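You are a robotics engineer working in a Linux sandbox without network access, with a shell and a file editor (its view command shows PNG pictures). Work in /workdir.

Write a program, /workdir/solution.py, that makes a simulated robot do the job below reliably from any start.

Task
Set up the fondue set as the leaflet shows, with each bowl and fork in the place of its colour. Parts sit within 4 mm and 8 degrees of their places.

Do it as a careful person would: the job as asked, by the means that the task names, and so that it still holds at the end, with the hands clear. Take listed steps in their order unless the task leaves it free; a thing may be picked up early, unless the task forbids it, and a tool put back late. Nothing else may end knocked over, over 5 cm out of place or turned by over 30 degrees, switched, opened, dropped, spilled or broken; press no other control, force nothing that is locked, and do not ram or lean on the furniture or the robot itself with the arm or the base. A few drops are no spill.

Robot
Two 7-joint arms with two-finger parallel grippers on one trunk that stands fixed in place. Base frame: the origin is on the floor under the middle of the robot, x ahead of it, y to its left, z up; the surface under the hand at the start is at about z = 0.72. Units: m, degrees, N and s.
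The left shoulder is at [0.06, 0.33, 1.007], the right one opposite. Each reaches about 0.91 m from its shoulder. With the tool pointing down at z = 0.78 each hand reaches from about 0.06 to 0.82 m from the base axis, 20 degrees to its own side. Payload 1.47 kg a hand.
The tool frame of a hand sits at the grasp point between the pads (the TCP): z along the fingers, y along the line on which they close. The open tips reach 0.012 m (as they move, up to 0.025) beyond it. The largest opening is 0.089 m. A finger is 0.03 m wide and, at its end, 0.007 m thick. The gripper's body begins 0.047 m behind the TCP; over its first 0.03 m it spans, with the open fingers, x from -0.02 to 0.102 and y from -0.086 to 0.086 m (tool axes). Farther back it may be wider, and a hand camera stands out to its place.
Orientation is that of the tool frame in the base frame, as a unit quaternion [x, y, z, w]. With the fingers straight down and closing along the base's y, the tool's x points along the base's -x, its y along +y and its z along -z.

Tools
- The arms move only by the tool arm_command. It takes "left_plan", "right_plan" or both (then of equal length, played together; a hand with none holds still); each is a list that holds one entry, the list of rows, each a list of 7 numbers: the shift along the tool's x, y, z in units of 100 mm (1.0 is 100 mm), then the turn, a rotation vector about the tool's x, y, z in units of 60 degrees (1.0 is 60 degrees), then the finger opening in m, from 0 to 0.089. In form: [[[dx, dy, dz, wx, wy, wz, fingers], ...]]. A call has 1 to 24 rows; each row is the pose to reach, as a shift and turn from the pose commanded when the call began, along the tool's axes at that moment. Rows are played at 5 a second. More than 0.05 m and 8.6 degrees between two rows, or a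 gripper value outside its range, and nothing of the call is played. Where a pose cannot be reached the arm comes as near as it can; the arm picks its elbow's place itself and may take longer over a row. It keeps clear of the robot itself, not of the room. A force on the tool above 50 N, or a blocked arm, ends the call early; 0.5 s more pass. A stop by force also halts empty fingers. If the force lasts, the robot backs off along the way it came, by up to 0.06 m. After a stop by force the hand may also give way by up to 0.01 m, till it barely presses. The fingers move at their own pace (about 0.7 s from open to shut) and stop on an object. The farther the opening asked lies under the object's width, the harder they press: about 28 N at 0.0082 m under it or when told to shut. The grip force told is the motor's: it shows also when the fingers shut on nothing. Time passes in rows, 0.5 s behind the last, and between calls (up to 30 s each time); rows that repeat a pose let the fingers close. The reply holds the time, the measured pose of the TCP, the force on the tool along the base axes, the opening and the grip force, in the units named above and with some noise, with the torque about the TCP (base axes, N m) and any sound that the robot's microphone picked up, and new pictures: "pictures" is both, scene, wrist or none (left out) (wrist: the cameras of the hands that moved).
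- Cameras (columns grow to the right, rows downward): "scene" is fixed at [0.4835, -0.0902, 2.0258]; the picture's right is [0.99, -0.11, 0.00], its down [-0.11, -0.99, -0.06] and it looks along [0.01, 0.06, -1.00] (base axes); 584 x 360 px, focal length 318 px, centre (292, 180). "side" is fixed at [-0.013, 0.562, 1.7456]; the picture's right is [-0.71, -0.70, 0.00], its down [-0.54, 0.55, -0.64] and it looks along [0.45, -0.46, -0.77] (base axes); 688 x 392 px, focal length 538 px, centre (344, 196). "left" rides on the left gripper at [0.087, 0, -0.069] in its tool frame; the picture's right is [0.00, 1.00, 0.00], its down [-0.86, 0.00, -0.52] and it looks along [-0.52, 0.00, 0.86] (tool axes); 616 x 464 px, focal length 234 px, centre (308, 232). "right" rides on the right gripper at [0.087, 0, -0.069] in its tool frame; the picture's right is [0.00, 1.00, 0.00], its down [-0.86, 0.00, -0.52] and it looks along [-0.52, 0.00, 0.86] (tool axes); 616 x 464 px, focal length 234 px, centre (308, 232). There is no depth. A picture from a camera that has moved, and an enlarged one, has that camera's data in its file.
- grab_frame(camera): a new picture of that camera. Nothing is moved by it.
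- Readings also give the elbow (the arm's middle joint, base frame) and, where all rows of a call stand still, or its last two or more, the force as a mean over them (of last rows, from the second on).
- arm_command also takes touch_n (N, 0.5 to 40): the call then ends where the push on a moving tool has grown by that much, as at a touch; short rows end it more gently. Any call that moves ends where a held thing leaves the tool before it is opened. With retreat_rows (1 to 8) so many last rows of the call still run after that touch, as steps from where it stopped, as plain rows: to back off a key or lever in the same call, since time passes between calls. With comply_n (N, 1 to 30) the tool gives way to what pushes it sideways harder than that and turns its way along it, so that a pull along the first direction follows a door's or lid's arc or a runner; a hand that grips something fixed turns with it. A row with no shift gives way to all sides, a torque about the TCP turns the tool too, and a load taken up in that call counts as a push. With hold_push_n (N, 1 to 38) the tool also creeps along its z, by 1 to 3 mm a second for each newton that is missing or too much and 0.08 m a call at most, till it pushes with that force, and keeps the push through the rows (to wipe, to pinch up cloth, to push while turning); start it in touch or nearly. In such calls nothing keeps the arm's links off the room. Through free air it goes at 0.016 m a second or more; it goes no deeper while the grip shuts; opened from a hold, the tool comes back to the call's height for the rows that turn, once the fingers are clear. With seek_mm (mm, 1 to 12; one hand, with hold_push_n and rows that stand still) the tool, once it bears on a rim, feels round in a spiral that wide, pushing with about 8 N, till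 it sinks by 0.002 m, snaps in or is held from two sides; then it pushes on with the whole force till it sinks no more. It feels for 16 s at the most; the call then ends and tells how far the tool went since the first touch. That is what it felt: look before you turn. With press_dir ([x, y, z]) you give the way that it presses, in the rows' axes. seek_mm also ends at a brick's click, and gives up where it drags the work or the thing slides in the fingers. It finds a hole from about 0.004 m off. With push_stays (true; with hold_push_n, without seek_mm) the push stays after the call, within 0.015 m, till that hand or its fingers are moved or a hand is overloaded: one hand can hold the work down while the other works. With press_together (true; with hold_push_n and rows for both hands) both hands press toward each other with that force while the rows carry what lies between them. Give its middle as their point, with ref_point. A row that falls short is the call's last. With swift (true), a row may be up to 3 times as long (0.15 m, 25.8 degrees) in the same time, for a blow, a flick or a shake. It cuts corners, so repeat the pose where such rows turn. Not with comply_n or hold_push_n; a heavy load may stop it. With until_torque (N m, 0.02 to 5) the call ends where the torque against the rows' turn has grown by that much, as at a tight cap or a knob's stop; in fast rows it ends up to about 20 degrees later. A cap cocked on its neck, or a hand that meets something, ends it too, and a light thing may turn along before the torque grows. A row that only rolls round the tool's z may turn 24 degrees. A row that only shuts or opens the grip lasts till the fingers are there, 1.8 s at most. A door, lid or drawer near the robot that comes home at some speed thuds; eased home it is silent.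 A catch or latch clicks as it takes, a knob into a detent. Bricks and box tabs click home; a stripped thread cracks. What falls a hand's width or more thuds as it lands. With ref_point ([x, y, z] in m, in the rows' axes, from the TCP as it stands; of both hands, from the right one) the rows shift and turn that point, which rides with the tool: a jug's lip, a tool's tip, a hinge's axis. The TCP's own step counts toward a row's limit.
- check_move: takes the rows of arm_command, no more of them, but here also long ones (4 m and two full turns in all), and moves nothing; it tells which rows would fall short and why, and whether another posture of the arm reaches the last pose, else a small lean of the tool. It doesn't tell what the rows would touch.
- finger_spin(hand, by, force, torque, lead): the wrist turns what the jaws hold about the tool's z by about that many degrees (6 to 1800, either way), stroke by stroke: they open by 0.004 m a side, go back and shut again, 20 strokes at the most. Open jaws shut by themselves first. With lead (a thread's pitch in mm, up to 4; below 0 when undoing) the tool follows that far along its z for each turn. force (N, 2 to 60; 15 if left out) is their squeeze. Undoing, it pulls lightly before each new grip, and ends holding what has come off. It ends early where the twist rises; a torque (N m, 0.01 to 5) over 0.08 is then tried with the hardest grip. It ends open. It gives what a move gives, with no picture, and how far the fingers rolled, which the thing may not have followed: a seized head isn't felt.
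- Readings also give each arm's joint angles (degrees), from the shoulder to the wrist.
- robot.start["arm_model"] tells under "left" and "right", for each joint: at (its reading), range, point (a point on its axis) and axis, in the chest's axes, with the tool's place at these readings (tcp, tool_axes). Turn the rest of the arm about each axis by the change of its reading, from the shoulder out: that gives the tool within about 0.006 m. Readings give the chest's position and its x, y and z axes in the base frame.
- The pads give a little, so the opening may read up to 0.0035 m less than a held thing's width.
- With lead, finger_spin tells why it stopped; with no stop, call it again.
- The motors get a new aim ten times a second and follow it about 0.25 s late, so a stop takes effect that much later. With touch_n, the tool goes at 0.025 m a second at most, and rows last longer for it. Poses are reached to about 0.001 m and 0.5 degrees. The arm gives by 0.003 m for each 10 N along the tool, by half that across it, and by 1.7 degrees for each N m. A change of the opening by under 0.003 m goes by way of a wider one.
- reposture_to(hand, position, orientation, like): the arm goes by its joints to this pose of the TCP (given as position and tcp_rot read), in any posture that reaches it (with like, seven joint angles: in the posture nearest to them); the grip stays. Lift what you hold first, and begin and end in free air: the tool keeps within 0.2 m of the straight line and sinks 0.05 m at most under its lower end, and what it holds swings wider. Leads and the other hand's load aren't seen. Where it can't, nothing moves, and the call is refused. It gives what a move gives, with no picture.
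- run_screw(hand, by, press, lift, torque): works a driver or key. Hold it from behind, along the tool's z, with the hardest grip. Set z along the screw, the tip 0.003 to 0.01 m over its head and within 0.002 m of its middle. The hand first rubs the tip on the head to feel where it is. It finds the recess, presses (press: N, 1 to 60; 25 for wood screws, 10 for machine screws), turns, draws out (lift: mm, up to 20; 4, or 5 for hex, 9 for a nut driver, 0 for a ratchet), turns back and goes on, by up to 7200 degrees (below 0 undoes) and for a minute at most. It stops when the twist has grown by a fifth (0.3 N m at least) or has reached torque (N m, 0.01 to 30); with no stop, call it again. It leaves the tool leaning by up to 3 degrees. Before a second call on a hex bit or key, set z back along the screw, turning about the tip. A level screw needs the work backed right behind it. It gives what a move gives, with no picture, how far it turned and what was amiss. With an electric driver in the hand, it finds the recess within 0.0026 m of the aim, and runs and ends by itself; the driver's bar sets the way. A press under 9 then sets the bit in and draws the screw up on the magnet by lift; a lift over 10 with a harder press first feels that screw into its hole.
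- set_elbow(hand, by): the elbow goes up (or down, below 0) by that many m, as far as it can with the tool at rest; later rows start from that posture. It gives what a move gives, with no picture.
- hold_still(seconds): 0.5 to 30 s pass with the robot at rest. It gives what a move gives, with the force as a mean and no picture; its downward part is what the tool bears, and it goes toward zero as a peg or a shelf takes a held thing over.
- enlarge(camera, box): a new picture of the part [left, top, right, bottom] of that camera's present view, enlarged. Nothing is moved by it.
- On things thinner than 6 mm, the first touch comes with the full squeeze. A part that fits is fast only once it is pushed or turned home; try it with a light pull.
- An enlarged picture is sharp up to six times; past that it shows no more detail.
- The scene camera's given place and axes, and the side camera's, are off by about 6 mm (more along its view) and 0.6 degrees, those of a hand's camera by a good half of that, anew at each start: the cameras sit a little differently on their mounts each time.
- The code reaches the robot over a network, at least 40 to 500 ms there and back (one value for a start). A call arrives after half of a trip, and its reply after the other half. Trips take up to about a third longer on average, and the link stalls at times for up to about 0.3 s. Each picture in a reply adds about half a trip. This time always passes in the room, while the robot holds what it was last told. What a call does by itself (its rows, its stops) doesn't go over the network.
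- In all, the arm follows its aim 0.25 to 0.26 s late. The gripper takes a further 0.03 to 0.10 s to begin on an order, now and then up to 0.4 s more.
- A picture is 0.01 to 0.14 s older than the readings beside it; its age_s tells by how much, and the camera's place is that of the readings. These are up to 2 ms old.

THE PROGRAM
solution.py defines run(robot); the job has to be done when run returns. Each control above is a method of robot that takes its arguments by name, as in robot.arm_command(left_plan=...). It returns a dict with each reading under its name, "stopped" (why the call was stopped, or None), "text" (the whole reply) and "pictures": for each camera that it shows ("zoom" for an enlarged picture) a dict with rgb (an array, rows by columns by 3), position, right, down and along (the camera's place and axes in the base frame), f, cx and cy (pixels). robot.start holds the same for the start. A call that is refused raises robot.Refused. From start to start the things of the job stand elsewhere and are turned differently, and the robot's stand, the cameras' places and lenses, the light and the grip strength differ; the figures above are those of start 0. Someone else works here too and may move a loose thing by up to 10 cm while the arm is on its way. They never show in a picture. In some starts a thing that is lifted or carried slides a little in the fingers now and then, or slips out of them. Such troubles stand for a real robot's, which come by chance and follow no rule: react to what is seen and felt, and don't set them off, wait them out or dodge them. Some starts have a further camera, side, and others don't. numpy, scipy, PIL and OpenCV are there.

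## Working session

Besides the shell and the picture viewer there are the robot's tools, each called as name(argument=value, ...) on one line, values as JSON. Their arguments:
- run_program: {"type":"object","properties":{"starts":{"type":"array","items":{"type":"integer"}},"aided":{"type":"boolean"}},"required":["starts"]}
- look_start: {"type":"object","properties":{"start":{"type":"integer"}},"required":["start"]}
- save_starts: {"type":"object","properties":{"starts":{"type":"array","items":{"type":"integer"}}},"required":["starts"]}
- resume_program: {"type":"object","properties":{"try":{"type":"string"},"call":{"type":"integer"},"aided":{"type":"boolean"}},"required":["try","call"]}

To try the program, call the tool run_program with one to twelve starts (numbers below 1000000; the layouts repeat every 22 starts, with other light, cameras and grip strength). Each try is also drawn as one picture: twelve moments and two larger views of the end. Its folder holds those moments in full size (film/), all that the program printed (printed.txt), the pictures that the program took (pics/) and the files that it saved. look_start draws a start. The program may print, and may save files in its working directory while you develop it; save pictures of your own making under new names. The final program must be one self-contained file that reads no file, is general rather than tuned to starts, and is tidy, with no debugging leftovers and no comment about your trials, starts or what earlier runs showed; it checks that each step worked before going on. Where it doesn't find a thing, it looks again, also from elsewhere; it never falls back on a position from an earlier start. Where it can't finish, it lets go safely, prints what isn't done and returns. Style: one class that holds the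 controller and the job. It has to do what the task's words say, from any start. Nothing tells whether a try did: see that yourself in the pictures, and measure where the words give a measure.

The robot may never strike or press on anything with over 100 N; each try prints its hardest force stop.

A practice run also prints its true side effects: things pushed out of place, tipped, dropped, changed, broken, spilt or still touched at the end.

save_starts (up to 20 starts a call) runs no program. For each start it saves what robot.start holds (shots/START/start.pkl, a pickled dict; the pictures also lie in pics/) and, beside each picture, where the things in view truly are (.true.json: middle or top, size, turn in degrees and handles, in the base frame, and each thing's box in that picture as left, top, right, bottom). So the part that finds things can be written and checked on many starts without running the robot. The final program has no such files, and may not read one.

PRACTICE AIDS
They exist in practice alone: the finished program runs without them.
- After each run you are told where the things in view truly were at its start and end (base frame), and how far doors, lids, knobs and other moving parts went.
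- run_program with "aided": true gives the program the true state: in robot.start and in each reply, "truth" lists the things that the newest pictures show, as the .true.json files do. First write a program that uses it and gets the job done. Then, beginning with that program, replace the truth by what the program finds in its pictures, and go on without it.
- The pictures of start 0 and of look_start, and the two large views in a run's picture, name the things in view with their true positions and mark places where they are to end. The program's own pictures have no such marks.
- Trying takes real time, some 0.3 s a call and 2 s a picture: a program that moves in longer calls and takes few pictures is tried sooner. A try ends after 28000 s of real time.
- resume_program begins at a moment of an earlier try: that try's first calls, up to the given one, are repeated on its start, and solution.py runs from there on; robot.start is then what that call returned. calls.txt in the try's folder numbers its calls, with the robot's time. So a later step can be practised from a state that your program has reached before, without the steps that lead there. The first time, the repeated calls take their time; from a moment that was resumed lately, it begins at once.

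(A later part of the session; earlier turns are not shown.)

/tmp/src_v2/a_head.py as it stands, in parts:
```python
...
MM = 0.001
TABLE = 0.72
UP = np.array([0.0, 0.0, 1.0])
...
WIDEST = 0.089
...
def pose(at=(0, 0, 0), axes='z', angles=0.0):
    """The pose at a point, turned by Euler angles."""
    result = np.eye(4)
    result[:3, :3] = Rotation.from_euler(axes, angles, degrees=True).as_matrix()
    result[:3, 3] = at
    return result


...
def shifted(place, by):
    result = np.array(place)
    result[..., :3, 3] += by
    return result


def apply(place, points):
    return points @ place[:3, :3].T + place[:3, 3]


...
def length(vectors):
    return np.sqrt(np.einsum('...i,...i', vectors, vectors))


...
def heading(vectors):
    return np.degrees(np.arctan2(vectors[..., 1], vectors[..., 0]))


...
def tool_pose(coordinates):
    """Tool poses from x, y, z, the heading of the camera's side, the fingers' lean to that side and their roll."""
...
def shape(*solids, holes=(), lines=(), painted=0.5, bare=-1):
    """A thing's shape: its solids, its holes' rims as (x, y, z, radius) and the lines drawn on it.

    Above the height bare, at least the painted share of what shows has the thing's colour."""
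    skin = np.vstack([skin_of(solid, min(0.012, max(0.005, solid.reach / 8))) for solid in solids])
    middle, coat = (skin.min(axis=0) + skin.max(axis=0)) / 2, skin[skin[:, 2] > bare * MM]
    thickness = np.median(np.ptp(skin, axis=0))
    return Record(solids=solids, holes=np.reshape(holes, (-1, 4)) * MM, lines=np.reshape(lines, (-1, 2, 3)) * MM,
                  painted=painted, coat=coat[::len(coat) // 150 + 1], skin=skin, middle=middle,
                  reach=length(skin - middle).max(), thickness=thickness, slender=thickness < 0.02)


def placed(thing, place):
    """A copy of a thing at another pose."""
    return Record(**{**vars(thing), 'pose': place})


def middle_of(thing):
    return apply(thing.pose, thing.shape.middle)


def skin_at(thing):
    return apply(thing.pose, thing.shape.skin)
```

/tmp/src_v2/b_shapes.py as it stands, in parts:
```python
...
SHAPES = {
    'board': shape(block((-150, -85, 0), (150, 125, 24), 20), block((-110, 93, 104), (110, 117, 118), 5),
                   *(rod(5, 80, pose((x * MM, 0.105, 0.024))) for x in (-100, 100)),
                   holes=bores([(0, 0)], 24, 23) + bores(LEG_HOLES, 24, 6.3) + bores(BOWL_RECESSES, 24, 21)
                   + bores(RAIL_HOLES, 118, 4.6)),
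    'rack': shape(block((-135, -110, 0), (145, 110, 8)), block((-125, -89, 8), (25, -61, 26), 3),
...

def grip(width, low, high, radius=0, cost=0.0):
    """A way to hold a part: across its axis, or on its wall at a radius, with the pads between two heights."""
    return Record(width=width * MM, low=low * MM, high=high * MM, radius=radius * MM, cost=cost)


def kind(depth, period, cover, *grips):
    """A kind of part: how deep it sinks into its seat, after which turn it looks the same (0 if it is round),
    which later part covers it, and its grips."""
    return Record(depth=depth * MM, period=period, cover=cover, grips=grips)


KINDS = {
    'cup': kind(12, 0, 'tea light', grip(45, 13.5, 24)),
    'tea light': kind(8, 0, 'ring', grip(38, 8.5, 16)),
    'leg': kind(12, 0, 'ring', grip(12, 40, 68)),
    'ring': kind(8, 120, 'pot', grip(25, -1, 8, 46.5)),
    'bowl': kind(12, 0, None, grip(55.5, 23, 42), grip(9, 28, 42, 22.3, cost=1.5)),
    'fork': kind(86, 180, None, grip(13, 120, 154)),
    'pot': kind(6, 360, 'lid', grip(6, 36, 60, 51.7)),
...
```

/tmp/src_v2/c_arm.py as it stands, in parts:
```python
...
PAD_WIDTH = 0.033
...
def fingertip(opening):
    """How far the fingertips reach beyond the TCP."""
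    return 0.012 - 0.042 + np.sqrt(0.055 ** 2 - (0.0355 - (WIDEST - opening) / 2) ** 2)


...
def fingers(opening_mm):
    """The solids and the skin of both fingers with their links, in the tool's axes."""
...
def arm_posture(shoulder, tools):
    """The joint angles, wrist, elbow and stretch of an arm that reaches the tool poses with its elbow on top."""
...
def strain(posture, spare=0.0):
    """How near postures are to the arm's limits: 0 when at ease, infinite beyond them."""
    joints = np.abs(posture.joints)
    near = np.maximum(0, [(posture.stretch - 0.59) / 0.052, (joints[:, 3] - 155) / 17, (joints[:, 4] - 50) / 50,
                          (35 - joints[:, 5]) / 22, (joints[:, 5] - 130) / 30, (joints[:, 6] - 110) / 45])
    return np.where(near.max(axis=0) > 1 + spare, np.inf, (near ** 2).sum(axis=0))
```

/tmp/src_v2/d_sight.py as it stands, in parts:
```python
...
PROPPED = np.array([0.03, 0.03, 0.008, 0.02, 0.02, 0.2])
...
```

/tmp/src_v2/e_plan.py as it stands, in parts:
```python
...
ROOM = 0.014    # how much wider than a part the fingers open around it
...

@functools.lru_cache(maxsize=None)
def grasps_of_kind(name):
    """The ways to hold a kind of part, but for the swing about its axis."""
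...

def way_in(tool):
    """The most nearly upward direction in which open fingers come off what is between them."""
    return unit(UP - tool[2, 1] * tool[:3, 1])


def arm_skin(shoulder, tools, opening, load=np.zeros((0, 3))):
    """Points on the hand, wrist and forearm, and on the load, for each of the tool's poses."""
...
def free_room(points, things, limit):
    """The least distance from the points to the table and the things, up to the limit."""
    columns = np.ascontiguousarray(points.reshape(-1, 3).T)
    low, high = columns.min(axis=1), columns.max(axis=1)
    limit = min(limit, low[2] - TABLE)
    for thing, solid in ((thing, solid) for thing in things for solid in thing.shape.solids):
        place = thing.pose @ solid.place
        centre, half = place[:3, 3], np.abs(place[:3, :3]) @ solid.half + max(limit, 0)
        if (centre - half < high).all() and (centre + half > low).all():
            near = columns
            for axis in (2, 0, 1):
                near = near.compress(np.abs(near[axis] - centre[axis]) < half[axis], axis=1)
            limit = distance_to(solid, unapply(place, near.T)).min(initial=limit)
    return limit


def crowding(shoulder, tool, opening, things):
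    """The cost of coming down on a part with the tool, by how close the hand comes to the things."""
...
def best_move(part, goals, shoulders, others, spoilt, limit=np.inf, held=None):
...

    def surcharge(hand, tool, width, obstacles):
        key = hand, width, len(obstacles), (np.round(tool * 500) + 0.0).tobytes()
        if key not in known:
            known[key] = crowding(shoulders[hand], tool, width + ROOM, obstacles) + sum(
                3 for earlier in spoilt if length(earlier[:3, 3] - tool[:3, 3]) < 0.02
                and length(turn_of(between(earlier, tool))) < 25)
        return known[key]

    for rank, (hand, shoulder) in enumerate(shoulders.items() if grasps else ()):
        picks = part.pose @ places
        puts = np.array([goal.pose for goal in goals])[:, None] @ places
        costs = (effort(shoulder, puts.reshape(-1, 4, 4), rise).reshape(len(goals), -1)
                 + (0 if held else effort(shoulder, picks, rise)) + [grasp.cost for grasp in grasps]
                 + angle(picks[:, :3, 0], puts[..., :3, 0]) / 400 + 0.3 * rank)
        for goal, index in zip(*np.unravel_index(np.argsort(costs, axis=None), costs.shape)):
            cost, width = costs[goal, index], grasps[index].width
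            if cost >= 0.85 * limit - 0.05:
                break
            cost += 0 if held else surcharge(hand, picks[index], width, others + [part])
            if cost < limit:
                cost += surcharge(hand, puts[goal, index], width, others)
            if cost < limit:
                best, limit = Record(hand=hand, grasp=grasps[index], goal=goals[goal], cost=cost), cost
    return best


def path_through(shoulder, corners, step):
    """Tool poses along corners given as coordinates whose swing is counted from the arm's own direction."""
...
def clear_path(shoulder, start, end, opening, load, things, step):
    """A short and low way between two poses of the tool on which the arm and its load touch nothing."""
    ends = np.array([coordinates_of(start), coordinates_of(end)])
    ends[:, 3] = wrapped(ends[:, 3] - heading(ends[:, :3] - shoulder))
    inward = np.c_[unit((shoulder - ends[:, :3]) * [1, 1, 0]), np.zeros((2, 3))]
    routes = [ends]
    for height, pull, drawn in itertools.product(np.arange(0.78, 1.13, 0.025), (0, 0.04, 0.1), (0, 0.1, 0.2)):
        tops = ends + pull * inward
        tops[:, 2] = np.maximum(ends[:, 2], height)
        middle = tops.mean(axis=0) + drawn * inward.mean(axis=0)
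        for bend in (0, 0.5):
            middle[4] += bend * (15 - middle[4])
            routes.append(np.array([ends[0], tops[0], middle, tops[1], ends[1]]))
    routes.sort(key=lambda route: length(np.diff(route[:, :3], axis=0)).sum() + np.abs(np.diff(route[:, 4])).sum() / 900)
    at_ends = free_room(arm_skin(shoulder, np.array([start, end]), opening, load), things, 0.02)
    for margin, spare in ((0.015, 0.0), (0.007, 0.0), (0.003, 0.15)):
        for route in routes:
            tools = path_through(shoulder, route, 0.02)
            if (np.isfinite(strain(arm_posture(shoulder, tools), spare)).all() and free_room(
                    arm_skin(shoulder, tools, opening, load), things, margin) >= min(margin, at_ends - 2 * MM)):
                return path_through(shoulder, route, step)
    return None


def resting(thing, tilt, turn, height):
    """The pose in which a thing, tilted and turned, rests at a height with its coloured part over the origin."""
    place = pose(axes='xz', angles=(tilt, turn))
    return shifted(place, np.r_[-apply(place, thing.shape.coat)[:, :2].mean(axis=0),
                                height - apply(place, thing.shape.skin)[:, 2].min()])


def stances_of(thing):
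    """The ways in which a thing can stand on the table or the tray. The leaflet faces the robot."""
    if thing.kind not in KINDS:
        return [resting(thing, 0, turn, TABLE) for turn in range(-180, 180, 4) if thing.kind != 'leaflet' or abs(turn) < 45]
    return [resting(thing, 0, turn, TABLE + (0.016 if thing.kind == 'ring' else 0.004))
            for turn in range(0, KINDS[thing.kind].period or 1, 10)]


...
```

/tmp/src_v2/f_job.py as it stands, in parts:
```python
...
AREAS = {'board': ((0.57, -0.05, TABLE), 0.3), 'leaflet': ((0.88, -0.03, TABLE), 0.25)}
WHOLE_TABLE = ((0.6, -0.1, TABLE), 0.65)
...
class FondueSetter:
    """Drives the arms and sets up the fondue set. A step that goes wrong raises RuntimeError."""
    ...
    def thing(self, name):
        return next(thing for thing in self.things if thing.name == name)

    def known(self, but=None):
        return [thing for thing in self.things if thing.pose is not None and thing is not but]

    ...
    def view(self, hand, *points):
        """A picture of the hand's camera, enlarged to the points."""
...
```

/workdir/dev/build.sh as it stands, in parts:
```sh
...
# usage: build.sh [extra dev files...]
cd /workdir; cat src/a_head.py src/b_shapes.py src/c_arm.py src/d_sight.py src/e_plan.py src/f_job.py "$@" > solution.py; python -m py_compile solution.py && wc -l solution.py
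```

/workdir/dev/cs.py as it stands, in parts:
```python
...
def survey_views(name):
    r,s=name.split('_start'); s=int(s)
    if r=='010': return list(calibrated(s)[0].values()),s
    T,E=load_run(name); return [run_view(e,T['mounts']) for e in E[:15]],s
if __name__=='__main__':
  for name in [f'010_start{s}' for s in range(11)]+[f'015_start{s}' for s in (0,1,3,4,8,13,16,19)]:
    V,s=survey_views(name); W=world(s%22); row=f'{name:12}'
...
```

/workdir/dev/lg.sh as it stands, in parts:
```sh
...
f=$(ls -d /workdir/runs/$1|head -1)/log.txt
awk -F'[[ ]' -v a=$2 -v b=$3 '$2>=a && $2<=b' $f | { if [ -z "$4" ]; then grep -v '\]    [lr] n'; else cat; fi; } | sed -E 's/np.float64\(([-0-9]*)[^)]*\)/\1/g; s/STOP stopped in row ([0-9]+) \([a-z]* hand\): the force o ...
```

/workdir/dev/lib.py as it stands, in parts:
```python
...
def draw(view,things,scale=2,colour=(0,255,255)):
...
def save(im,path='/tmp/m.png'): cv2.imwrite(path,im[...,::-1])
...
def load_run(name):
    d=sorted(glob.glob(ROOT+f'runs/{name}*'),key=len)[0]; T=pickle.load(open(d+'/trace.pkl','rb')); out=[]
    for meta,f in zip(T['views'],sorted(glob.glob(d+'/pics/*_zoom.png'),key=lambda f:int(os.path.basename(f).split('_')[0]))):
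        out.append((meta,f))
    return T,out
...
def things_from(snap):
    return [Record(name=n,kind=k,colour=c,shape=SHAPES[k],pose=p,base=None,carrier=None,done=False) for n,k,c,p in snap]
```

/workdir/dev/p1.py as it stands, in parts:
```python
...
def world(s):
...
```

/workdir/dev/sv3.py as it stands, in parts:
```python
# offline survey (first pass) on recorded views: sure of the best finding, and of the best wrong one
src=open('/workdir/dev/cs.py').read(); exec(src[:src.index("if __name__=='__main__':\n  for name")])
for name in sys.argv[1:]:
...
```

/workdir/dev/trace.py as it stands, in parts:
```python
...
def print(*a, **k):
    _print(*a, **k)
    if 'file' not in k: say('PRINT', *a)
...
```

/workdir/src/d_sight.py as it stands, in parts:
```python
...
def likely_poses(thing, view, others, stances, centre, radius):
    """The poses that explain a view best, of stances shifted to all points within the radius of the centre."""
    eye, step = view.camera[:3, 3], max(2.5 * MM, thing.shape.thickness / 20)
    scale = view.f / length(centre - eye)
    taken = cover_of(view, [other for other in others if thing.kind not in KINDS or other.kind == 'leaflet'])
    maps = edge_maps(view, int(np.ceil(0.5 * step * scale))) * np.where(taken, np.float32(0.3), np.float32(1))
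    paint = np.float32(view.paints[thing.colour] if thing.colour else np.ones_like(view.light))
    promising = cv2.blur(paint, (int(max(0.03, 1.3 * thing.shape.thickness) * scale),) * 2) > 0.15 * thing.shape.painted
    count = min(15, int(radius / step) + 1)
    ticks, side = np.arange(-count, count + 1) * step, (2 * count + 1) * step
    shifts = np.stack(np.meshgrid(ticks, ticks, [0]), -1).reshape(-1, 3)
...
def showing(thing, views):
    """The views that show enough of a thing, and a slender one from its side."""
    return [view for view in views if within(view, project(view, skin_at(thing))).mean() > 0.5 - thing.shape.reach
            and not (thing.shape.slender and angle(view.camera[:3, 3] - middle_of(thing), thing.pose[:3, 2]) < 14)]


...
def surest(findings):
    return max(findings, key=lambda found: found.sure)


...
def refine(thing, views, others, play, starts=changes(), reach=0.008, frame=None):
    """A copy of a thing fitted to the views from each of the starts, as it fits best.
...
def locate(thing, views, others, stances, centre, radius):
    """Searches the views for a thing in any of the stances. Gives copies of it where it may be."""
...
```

```bash
cd /workdir; for s in 0 1 3 4 8 13 16 19; do echo -n "$s: "; grep -h "reposture_to\|REFUSED" runs/015_start$s/log.txt | awk -F'[[ ]' '$2>2 {printf "%s ", $2}'; echo; done; grep -h -B1 "reposture_to" runs/015_start{0,1,4,8,13,16,19}/log.txt | grep "] *[lr] n" | sed -E 's/ +/ /g; s/np.float64//g; s/; the commanded.*one//' | cut -c1-220 | head -12
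```

```text
0: 222 224 226 228 230 232 234 236 238 240 242 244 246 248 250 252 254 256 258 260 262 264 266 268 270 272 274 276 278 280 282 284 286 288 290 292 294 296 298 
1: 
3: 
4: 143 
8: 
13: 74 
16: 
19: 259 
[221 567s] r n12 at [0.5921 0.0466 0.8369] [139.1 -19.3 -2.9] miss [ 9.7 -26.4 44.2] 5.1 w 29.3 F [0.5, -4.3, 2.9] el 14 STOP stopped in row 10 (right hand): the force on the tool passed its limit at 57 N (the readings a
[223 571s] r n4 at [0.5995 0.0552 0.8353] [141.4 -20.3 -2.7] miss [ 17.1 -17.8 42.6] 3.3 w 29.3 F [0.1, -4.7, 1.5] el 3 STOP stopped in row 3 (right hand): the force on the tool passed its limit at 54 N (the readings are
[225 573s] r n6 at [0.6053 0.0558 0.8281] [141.6 -20.7 -2.9] miss [ 22.9 -17.2 35.4] 3.3 w 28.3 F [-1.6, -7.2, 3.0] el 7 STOP stopped in row 5 (right hand): the force on the tool passed its limit at 50 N (the readings ar
[227 575s] r n6 at [0.605 0.057 0.8271] [141.2 -19.5 -3.9] miss [ 22.6 -16. 34.4] 4.1 w 26.2 F [0.5, -9.9, 13.3] el 7 STOP stopped in row 6 (right hand): the arm was blocked (hand on something outside) [38.0, 42.0, 3.0, 
[229 584s] r n6 at [0.6072 0.0587 0.8286] [140.8 -19.9 -4.4] miss [ 24.8 -14.3 35.9] 4.7 w 26.5 F [1.5, -6.7, 1.9] el 2 STOP stopped in row 6 (right hand): the arm was blocked (hand on something outside) [40.0, 42.0, 1.0
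[231 587s] r n6 at [0.6067 0.0598 0.8283] [140.8 -19.5 -4. ] miss [ 24.3 -13.2 35.6] 4.4 w 26.3 F [1.5, -5.6, 1.7] el 1 STOP stopped in row 6 (right hand): the arm was blocked (hand on something outside) [39.0, 43.0, 2.0
[233 590s] r n6 at [0.6058 0.0609 0.8286] [140.7 -19.3 -4.3] miss [ 23.4 -12.1 35.9] 4.7 w 26.3 F [-1.4, -7.2, 2.7] el 5 STOP stopped in row 6 (right hand): the arm was blocked (hand on something outside) [39.0, 43.0, 2.
[235 598s] r n6 at [0.6057 0.0613 0.8291] [140.9 -19.3 -4.7] miss [ 23.3 -11.7 36.4] 4.8 w 25.5 F [-1.0, -6.9, 3.9] el 6 STOP stopped in row 6 (right hand): the arm was blocked (hand on something outside) [38.0, 42.0, 3.
[237 601s] r n6 at [0.6049 0.062 0.8278] [140.8 -19.3 -4.1] miss [ 22.5 -11. 35.1] 4.5 w 26.1 F [-0.2, -7.6, 2.2] el 5 STOP stopped in row 6 (right hand): the arm was blocked (hand on something outside) [40.0, 43.0, 2.0,
[239 604s] r n6 at [0.6045 0.0624 0.8278] [140.8 -19.3 -4.5] miss [ 22.1 -10.6 35.1] 4.7 w 25.8 F [-2.7, -7.5, 2.7] el 4 STOP stopped in row 6 (right hand): the arm was blocked (hand on something outside) [39.0, 43.0, 2.
[241 612s] r n6 at [0.6038 0.0628 0.8279] [140.7 -19.5 -4.6] miss [ 21.4 -10.2 35.2] 4.8 w 25.6 F [-2.8, -8.5, 5.7] el 5 STOP stopped in row 6 (right hand): the arm was blocked (hand on something outside) [39.0, 42.0, 2.
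[243 615s] r n6 at [0.6035 0.0635 0.8277] [141.2 -19.6 -4.1] miss [21.1 -9.5 35. ] 4.3 w 25.7 F [-1.8, -9.1, 3.6] el 7 STOP stopped in row 6 (right hand): the arm was blocked (hand on something outside) [39.0, 43.0, 3.0,
```

```bash
cd /workdir; cat > /tmp/o.py <<'EOF'
src=open('/workdir/dev/cs.py').read(); exec(src[:src.index("if __name__=='__main__':\n  for name")])
ims=[]
for name in ('015_start1','015_start4','015_start19'):
    V,s=survey_views(name); W=world(s); T,E=load_run(name); th=things_from(E[16][0]['before']); L=[t for t in th if t.kind=='leaflet']
    for k in (1,2,6): ims.append(draw(V[k],L,1))
    print(L[0].pose[:3,3].round(3),heading(L[0].pose[:3,0]).round(),W.thing('leaflet').pose[:3,3].round(3))
save(cv2.resize(np.vstack([np.hstack(ims[i:i+3]) for i in (0,3,6)]),None,fx=0.8,fy=0.8,interpolation=cv2.INTER_AREA))
EOF
export OMP_NUM_THREADS=1 OPENBLAS_NUM_THREADS=1; python /tmp/o.py;  cat /tmp/a.txt /tmp/b.txt | grep ^010 | cut -c1-250
```

```text
[ 0.222 -0.568  0.724] -0.0 [ 0.822 -0.145  0.72 ]
[ 0.833 -0.086  0.72 ] 4.0 [ 0.806 -0.096  0.72 ]
[ 0.727 -0.089  0.725] 11.0 [ 0.721 -0.071  0.72 ]
010 | 2 | 75s | leaflet:0.82@11 | rack:0.59 | blue fork:0.00@98 | green fork:0.58 | yellow fork:0.37 | red fork:0.47 | cup:0.68@11(w0.49) | tea light:0.84@6
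010 | 7 | 75s | leaflet:0.61@6 | blue fork:0.12 | yellow fork:0.00@99 | cup:0.63(w0.54) | tea light:0.90@6
```

View /tmp/m.png

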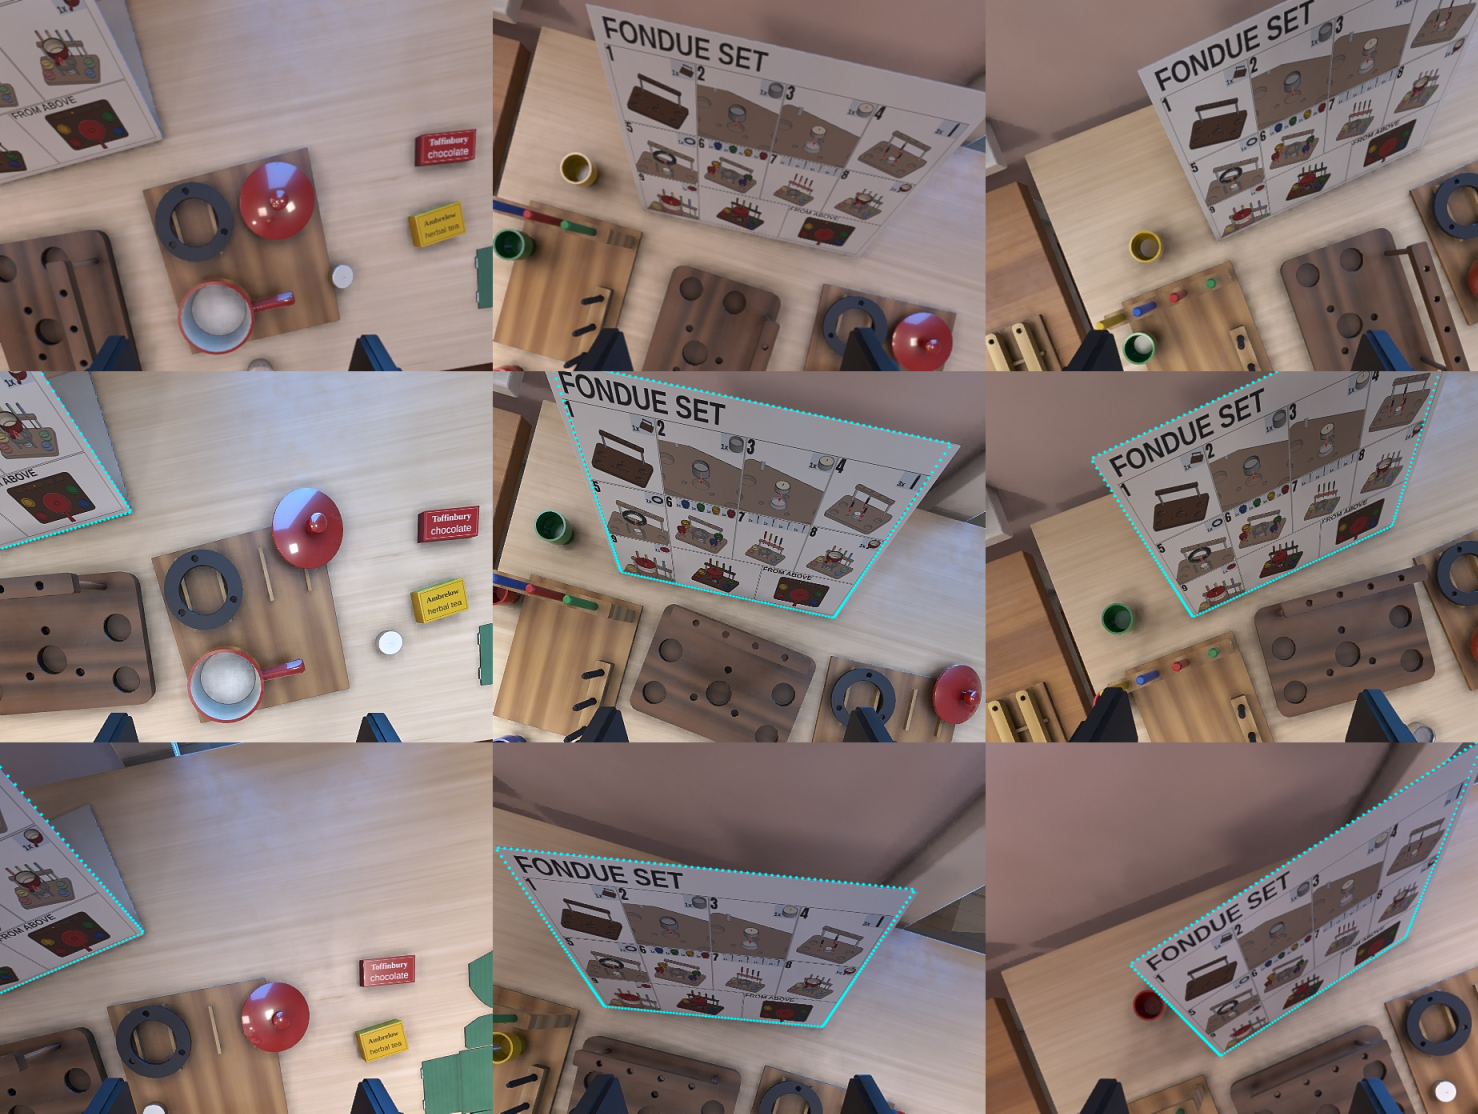

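```bash
cd /workdir; cat > /tmp/o.py <<'EOF'
src=open('/workdir/dev/cs.py').read(); exec(src[:src.index("if __name__=='__main__':\n  for name")])
for name in ('015_start1','015_start19'):
    V,s=survey_views(name); W=world(s); views=V[:7]; t=W.thing('leaflet'); others=[W.board]
    best=surest(refine(t,showing(t,views),others,PROPPED,[np.r_[x,y,0,0,0,0]],0.015) for x in (-0.02,0,0.02) for y in (-0.02,0,0.02))
    print(name,'true',best.sure,best.pose[:3,3].round(3),heading(best.pose[:3,0]).round(1),len(showing(t,views)))
    t0=time.process_time()
    L=sorted(((sc,p,k) for k,v in enumerate(views) for sc,p in likely_poses(t,v,others,stances_of(t),np.array(AREAS['leaflet'][0]),0.25)),key=lambda e:-e[0]); print(time.process_time()-t0)
    for sc,p,k in L[:12]:
        f=refine(placed(t,p),showing(placed(t,p),views),others,PROPPED,reach=0.021)
        print(f'  {sc:.2f} view {k}',((p[:3,3]-best.pose[:3,3])/MM).round(),round(heading(p[:3,0])-heading(best.pose[:3,0])),f'-> {f.sure:.2f}',((f.pose[:3,3]-best.pose[:3,3])/MM).round())
EOF
export OMP_NUM_THREADS=1 OPENBLAS_NUM_THREADS=1; python /tmp/o.py;  cat /tmp/a.txt /tmp/b.txt | grep ^010 | cut -c1-250
```

```text
015_start1 true 0.6934906648018399 [ 0.821 -0.14   0.721] 3.0 3
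0.892921555
  0.56 view 6 [-45. 221.   2.] 1 -> 0.30 [-43. 214.  -7.]
  0.53 view 2 [-225.  -50.    2.] 1 -> 0.15 [-237.  -33.    5.]
  0.52 view 6 [-43. 249.   2.] 9 -> 0.13 [-46. 250.  13.]
  0.51 view 6 [-225.  118.    2.] 1 -> 0.12 [-227.  118.   -9.]
  0.51 view 6 [-30. 184.   2.] 9 -> 0.19 [-35. 202.  18.]
  0.51 view 6 [-43. 300.   2.] 9 -> 0.23 [-45. 300.  14.]
  0.50 view 2 [ -6. 105.   2.] 1 -> 0.41 [ -8. 105.   5.]
  0.50 view 6 [-31. 190.   2.] 5 -> 0.19 [-29. 202.  12.]
  0.50 view 6 [-45. 169.   2.] 1 -> 0.26 [-39. 163.   2.]
  0.49 view 6 [-224.  223.    2.] 9 -> 0.09 [-214.  224.  -20.]
  0.49 view 6 [-58. 180.   2.] -7 -> 0.19 [-61. 175.  12.]
  0.49 view 2 [   7. -101.    2.] 1 -> 0.59 [   3. -111.   10.]
015_start19 true 0.6480798558349578 [ 0.726 -0.089  0.725] 11.1 4
0.8784125160000005
  0.73 view 6 [ 1. -8. -2.] 1 -> 0.58 [ 1. -0. -0.]
  0.70 view 2 [ 1. -8. -2.] 1 -> 0.58 [ 1. -0. -0.]
  0.62 view 6 [  2. -13.  -2.] 5 -> 0.65 [ 0. -0. -0.]
  0.62 view 6 [-0. 10. -2.] -3 -> 0.64 [3. 0. 0.]
  0.60 view 6 [-127.   90.   -2.] 5 -> 0.17 [-126.   93.   11.]
  0.59 view 6 [-125.   46.   -2.] 9 -> 0.14 [-122.   56.    1.]
  0.56 view 6 [-154.  121.   -2.] 1 -> 0.19 [-146.   98.   -1.]
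  0.56 view 6 [25. 28. -2.] -7 -> 0.13 [23. 31.  8.]
  0.55 view 2 [-0. 10. -2.] -3 -> 0.64 [3. 0. 0.]
  0.55 view 6 [-181.   67.   -2.] -7 -> 0.16 [-176.   76.    6.]
  0.55 view 6 [ -1. 227.  -2.] -11 -> 0.25 [ -2. 216. -10.]
  0.55 view 6 [-123.   28.   -2.] 13 -> 0.12 [-140.   26.    3.]
010 | 2 | 75s | leaflet:0.82@11 | rack:0.59 | blue fork:0.00@98 | green fork:0.58 | yellow fork:0.37 | red fork:0.47 | cup:0.68@11(w0.49) | tea light:0.84@6
010 | 7 | 75s | leaflet:0.61@6 | blue fork:0.12 | yellow fork:0.00@99 | cup:0.63(w0.54) | tea light:0.90@6
```

```bash
cd /workdir; pkill -f sv3.py; python - <<'EOF'
p='src/d_sight.py'; s=open(p).read()
s=s.replace("eye, step = view.camera[:3, 3], max(2.5 * MM, thing.shape.thickness / 20)","eye, step = view.camera[:3, 3], np.clip(thing.shape.thickness / 20, 2.5 * MM, 7 * MM)")
open(p,'w').write(s)
p='src/e_plan.py'; s=open(p).read()
s=s.replace("for turn in range(-180, 180, 4) if thing.kind","for turn in range(-180, 180, 3) if thing.kind")
open(p,'w').write(s)
EOF
cat > dev/sv4.py <<'EOF'
# offline survey, furniture only
src=open('/workdir/dev/cs.py').read(); exec(src[:src.index("if __name__=='__main__':\n  for name")])
for name in sys.argv[2:]:
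    V,s=survey_views(name); W=world(s%22); J=FondueSetter(W.robot); out=[]
    views=V[:7] if name[:3]!='010' else [v for v in V if v.name in ('r_near','r_far','r_leaf','r_mid','l_near','l_far')]
    for t in map(J.thing,('board','leaflet','rack','tray')):
        w=W.thing(t.name); t0=time.process_time()
        if t.kind=='tray':
            for p in J.parts: p.pose=[q for q in W.parts if q.name==p.name][0].pose
        if t.kind in sys.argv[1]:
            c,r=AREAS.get(t.kind,WHOLE_TABLE) if t.kind!='tray' else (np.r_[W.thing('ring').pose[:2,3],TABLE],0.2)
            F=locate(t,views,J.known(),stances_of(t),np.array(c),r); err=lambda f:length(middle_of(f)-middle_of(w))
            b=surest(F) if F else None; wrong=max([f.sure for f in F if err(f)>0.05],default=0)
            out.append(f"{t.name} {time.process_time()-t0:.0f}s "+(f"{b.sure:.2f}@{err(b)*1000:.0f} w{wrong:.2f}" if b else 'NONE'))
        t.pose=w.pose
    print(name[:3],s,*out,sep=' | ',flush=True)
EOF
export OMP_NUM_THREADS=1 OPENBLAS_NUM_THREADS=1; (timeout 570 python dev/sv4.py leaflet,tray,board 015_start{0,1,3,4} 010_start{2,5,6,10} > /tmp/a.txt 2>&1 & timeout 570 python dev/sv4.py leaflet,tray,rack 015_start{8,13,16,19} 010_start{7,9,1,8} > /tmp/b.txt 2>&1; wait); cat /tmp/a.txt /tmp/b.txt | cut -c1-250
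```

```text
015 | 0 | board 48s 0.82@1 w0.00 | leaflet 2s 0.74@6 w0.00 | tray 18s 0.83@1 w0.00
015 | 1 | board 47s 0.86@1 w0.00 | leaflet 2s 0.69@7 w0.41 | tray 18s 0.55@2 w0.00
015 | 3 | board 43s 0.87@1 w0.00 | leaflet 2s 0.68@14 w0.59 | tray 19s 0.79@1 w0.00
015 | 4 | board 45s 0.87@1 w0.00 | leaflet 2s 0.66@28 w0.55 | tray 17s 0.84@0 w0.00
010 | 2 | board 38s 0.75@1 w0.00 | leaflet 1s 0.83@11 w0.00 | tray 14s 0.68@1 w0.00
010 | 5 | board 37s 0.87@1 w0.00 | leaflet 1s 0.70@11 w0.63 | tray 14s 0.83@1 w0.00
010 | 6 | board 39s 0.83@0 w0.00 | leaflet 1s 0.69@13 w0.57 | tray 14s 0.79@1 w0.00
010 | 10 | board 36s 0.84@1 w0.00 | leaflet 1s 0.68@10 w0.00 | tray 12s 0.84@0 w0.00
015 | 8 | leaflet 2s 0.69@3 w0.00 | rack 68s 0.64@1 w0.37 | tray 18s 0.78@1 w0.00
015 | 13 | leaflet 2s 0.67@10 w0.52 | rack 61s 0.63@0 w0.35 | tray 16s 0.75@2 w0.00
015 | 16 | leaflet 2s 0.79@18 w0.00 | rack 62s 0.62@0 w0.31 | tray 15s 0.79@2 w0.00
015 | 19 | leaflet 2s 0.63@20 w0.53 | rack 66s 0.66@1 w0.00 | tray 21s 0.78@1 w0.00
010 | 7 | leaflet 1s 0.60@6 w0.00 | rack 47s 0.60@2 w0.00 | tray 14s 0.78@0 w0.00
010 | 9 | leaflet 1s 0.69@13 w0.60 | rack 45s 0.58@1 w0.31 | tray 13s 0.77@1 w0.00
010 | 1 | leaflet 1s 0.61@105 w0.61 | rack 45s 0.68@1 w0.27 | tray 13s 0.74@2 w0.00
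```

```bash
cd /workdir; python - <<'EOF'
p='src/d_sight.py'; s=open(p).read()
s=s.replace("eye, step = view.camera[:3, 3], np.clip(thing.shape.thickness / 20, 2.5 * MM, 7 * MM)","eye, step = view.camera[:3, 3], max(2.5 * MM, thing.shape.thickness / (40 if len(thing.shape.lines) else 20))")
open(p,'w').write(s)

p='src/a_head.py'; s=open(p).read()
s=s.replace("reach=length(skin - middle).max(), thickness=thickness, slender=thickness < 0.02)","reach=length(skin - middle).max(), radius=length(skin[:, :2]).max(), thickness=thickness,\n                  slender=thickness < 0.02)")
open(p,'w').write(s)

p='src/b_shapes.py'; s=open(p).read()
s=s.replace('''def grip(width, low, high, radius=0, cost=0.0):
    """A way to hold a part: across its axis, or on its wall at a radius, with the pads between two heights."""
    return Record(width=width * MM, low=low * MM, high=high * MM, radius=radius * MM, cost=cost)
''','''def grip(width, low, high, radius=0, cost=0.0, lying=False):
    """A way to hold a part: across its axis, or on its wall at a radius, with the pads between two heights.

    Some serve only to move a part that lies on its side."""
    return Record(width=width * MM, low=low * MM, high=high * MM, radius=radius * MM, cost=cost, lying=lying)
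''')
s=s.replace("'leg': kind(12, 0, 'ring', grip(12, 40, 68)),","'leg': kind(12, 0, 'ring', grip(12, 40, 68), grip(12, 22, 55, lying=True), grip(12, -12, 21, lying=True)),")
s=s.replace("'fork': kind(86, 180, None, grip(13, 120, 154)),","'fork': kind(86, 180, None, grip(13, 120, 154), grip(13, 80, 113, lying=True), grip(4, 34, 67, cost=3, lying=True)),")
open(p,'w').write(s)

p='src/e_plan.py'; s=open(p).read()
a=s.index("@functools.lru_cache(maxsize=None)\ndef grasps_of_kind"); b=s.index("def way_in(")
s=s[:a]+'''def grasp_at(place, width, contact, cost):
    """A way to hold a part: the tool's pose in the part's axes, and the middle of the pads' touch in the tool's."""
    return Record(place=place, width=width, opening=min(width + ROOM, WIDEST), contact=contact, cost=cost)


@functools.lru_cache(maxsize=None)
def grasps_of_kind(name, lying):
    """The ways to hold a kind of part, but for the swing about its axis. A short one that lies is also held end to end."""
    grasps, span = [], np.ptp(SHAPES[name].skin[:, 2])
    options = [option for option in KINDS[name].grips if lying or not option.lying]
    for option, lean in itertools.product(options, range(-170, 181, 10)):
        pad = np.stack(np.meshgrid(np.linspace(-0.5, 0.5, 34) * PAD_WIDTH, 0, fingertip(option.width) - np.arange(31) * MM),
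                       -1).reshape(-1, 3)
        leaned = apply(tool_pose([0, 0, 0, 0, lean, 0]), pad)
        rise = option.low - leaned[:, 2].min() if abs(lean) <= 90 else option.high - leaned[:, 2].max()
        touching = (leaned[:, 2] + rise < option.high) & (leaned[:, 2] + rise > max(option.low, 0))
        hidden = 38 < lean < 65 and SHAPES[name].slender
        for side in (1, -1) if option.radius else (0,):
            place = tool_pose([-leaned[touching, 0].mean(), side * option.radius, rise, 0, lean, 0])
            grasps.append(grasp_at(place, option.width, pad[touching].mean(axis=0), option.cost + 0.7 * hidden))
    if lying and SHAPES[name].slender and span < WIDEST - 0.01:
        for side, across in itertools.product((1, -1), (0, -0.013, 0.013)):
            contact = np.array([across, 0, fingertip(span) - 0.005])
            grasps.append(grasp_at(pose(span / 2 * UP, 'x', 90 * side) @ pose(-contact), span, contact, 1 + 50 * abs(across)))
    return grasps


def grasps_of(part):
    """The ways to hold a part as it stands or lies."""
    grasps, up = [], part.pose[2, :3]
    swings = np.array([pose(angles=heading(up) + swing) for swing in range(0, 360, 10)])
    floor = skin_at(part)[:, 2].min() + 0.5 * MM if up[2] < 0.9 else 0
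    for grasp in grasps_of_kind(part.kind, abs(up[2]) < 0.7):
        for place in swings @ grasp.place:
            slant, steep = up @ place[:3, 1], -up @ place[:3, 2]
            if abs(slant) < 0.4 and steep > 0.3:
                sunk = max(0, floor - apply(part.pose @ place, fingers(round(grasp.width / MM))[1])[:, 2].min())
                grasps.append(grasp_at(shifted(place, up * sunk), grasp.width, grasp.contact,
                                       grasp.cost + 2 * (1 - steep) + 8 * slant ** 2))
    return grasps


def twisted(grasp, degrees):
    """The tool's pose in the part's axes if the part has turned between the pads."""
    return grasp.place @ pose(grasp.contact, 'y', degrees) @ pose(-grasp.contact)


'''+s[b:]
s=s.replace('''    def surcharge(hand, tool, width, obstacles):
        key = hand, width, len(obstacles),''','''    def surcharge(hand, tool, opening, obstacles):
        key = hand, opening, len(obstacles),''')
s=s.replace("crowding(shoulders[hand], tool, width + ROOM, obstacles)","crowding(shoulders[hand], tool, opening, obstacles)")
s=s.replace("cost, width = costs[goal, index], grasps[index].width","cost, opening = costs[goal, index], grasps[index].opening")
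s=s.replace("picks[index], width, others","picks[index], opening, others").replace("puts[goal, index], width, others","puts[goal, index], opening, others")
a=s.index("    at_ends = free_room("); b=s.index("def resting(")
s=s[:a]+'''    end_skins = arm_skin(shoulder, np.array([start, end]), opening, load)
    end_rooms = np.array([free_room(skin, things, 0.02) for skin in end_skins])
    for margin, spare in ((0.015, 0.0), (0.008, 0.1), (0.004, 0.2)):
        for route in routes:
            tools = path_through(shoulder, route, 0.012)
            if np.isfinite(strain(arm_posture(shoulder, tools), spare)).all():
                skins = arm_skin(shoulder, tools, opening, load)
                needs = (end_rooms - 1.5 * MM + 0.2 * length(skins[:, None, ::20] - end_skins[:, ::20]).min(axis=2)).min(axis=1)
                if free_room(skins[needs >= margin], things, margin) >= margin and all(
                        free_room(skin, things, need) >= need for skin, need in zip(skins, needs) if need < margin):
                    return path_through(shoulder, route, min(step, 2.5 * margin))
    return None


'''+s[b:]
s=s.replace('''    """A short and low way between two poses of the tool on which the arm and its load touch nothing."""''','''    """A short and low way between two poses of the tool on which the arm and its load touch nothing.

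    Only near an end that is tight may the way be as tight. The narrower it is, the shorter are its steps."""''')
s=s.replace("    low, high = columns.min(axis=1), columns.max(axis=1)\n","    low, high = columns.min(axis=1, initial=np.inf), columns.max(axis=1, initial=-np.inf)\n")
s=s.replace('''    if thing.kind not in KINDS:
        return [resting(thing, 0, turn, TABLE) for turn in range(-180, 180, 3) if thing.kind != 'leaflet' or abs(turn) < 45]
''','''    if thing.kind not in KINDS:
        return [resting(thing, 0, turn, TABLE) for turn in (range(-45, 45, 2) if thing.kind == 'leaflet' else range(0, 360, 4))]
''')
open(p,'w').write(s)
EOF
grep -n "ROOM\|lookalikes\|certainty\|HELD\|grasps_of_kind" src/*.py dev/*.py | cut -c1-140
```

```text
src/e_plan.py:5:ROOM = 0.014    # how much wider than a part the fingers open around it
src/e_plan.py:12:    return Record(place=place, width=width, opening=min(width + ROOM, WIDEST), contact=contact, cost=cost)
src/e_plan.py:16:def grasps_of_kind(name, lying):
src/e_plan.py:42:    for grasp in grasps_of_kind(part.kind, abs(up[2]) < 0.7):
src/f_job.py:234:            found = surest(refine(trial, views, others, LOOSE, reach=0.004) for trial in lookalikes(found))
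src/f_job.py:277:        if certainty(self.board, close, []) < 0.6:
src/f_job.py:356:            self.openings[move.hand] = move.grasp.width + ROOM
src/f_job.py:378:            self.set_fingers(hand, grasp.width + ROOM)
src/f_job.py:409:        found = refine(part, [view], others, HELD, changes((0, -0.009), about_y=(0, -8, 8)), frame=pads)
src/f_job.py:412:            found = surest([found, refine(part, [view], others, HELD * [2, 1, 2, 1, 3, 1], slid, frame=pads)])
src/f_job.py:448:            if misses == 2 or not np.isfinite(crowding(self.shoulders[hand], seated, self.load.grasp.width + ROOM / 2,
src/f_job.py:463:        self.set_fingers(load.hand, load.grasp.width + ROOM)
dev/hb.py:24:    g=min(grasps_of_kind(c.kind),key=lambda g:abs(coordinates_of(g.place)[4]-lean)+1000*abs(g.width-w)); return g.contact,lean
dev/hb.py:30:        f=refine(t,[v],others,HELD,frame=pads); ch=between(pads,f.pose)@between(c.true,pads)
dev/hb.py:31:        print(c.tag,c.kind,f'lean {lean:.0f} sure true {certainty(t,[v],others):.2f} fit {f.sure:.2f} shift {(ch[:3,3]/MM).roun
dev/mock.py:41:                        w=min((g.width for g in KINDS[p.kind].grips),key=lambda w:abs(w+ROOM-m.w[h]))
dev/mock.py:42:                        if abs(w+ROOM-m.w[h])<0.002: best=p,w; break
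dev/mock.py:69:def certainty(*a): return 0.8
dev/p1.py:31:            if clear_path(sh,here[m.hand],hov,m.grasp.width+ROOM,np.zeros((0,3)),J.known(),0.03) is None: flag+='!go'
```

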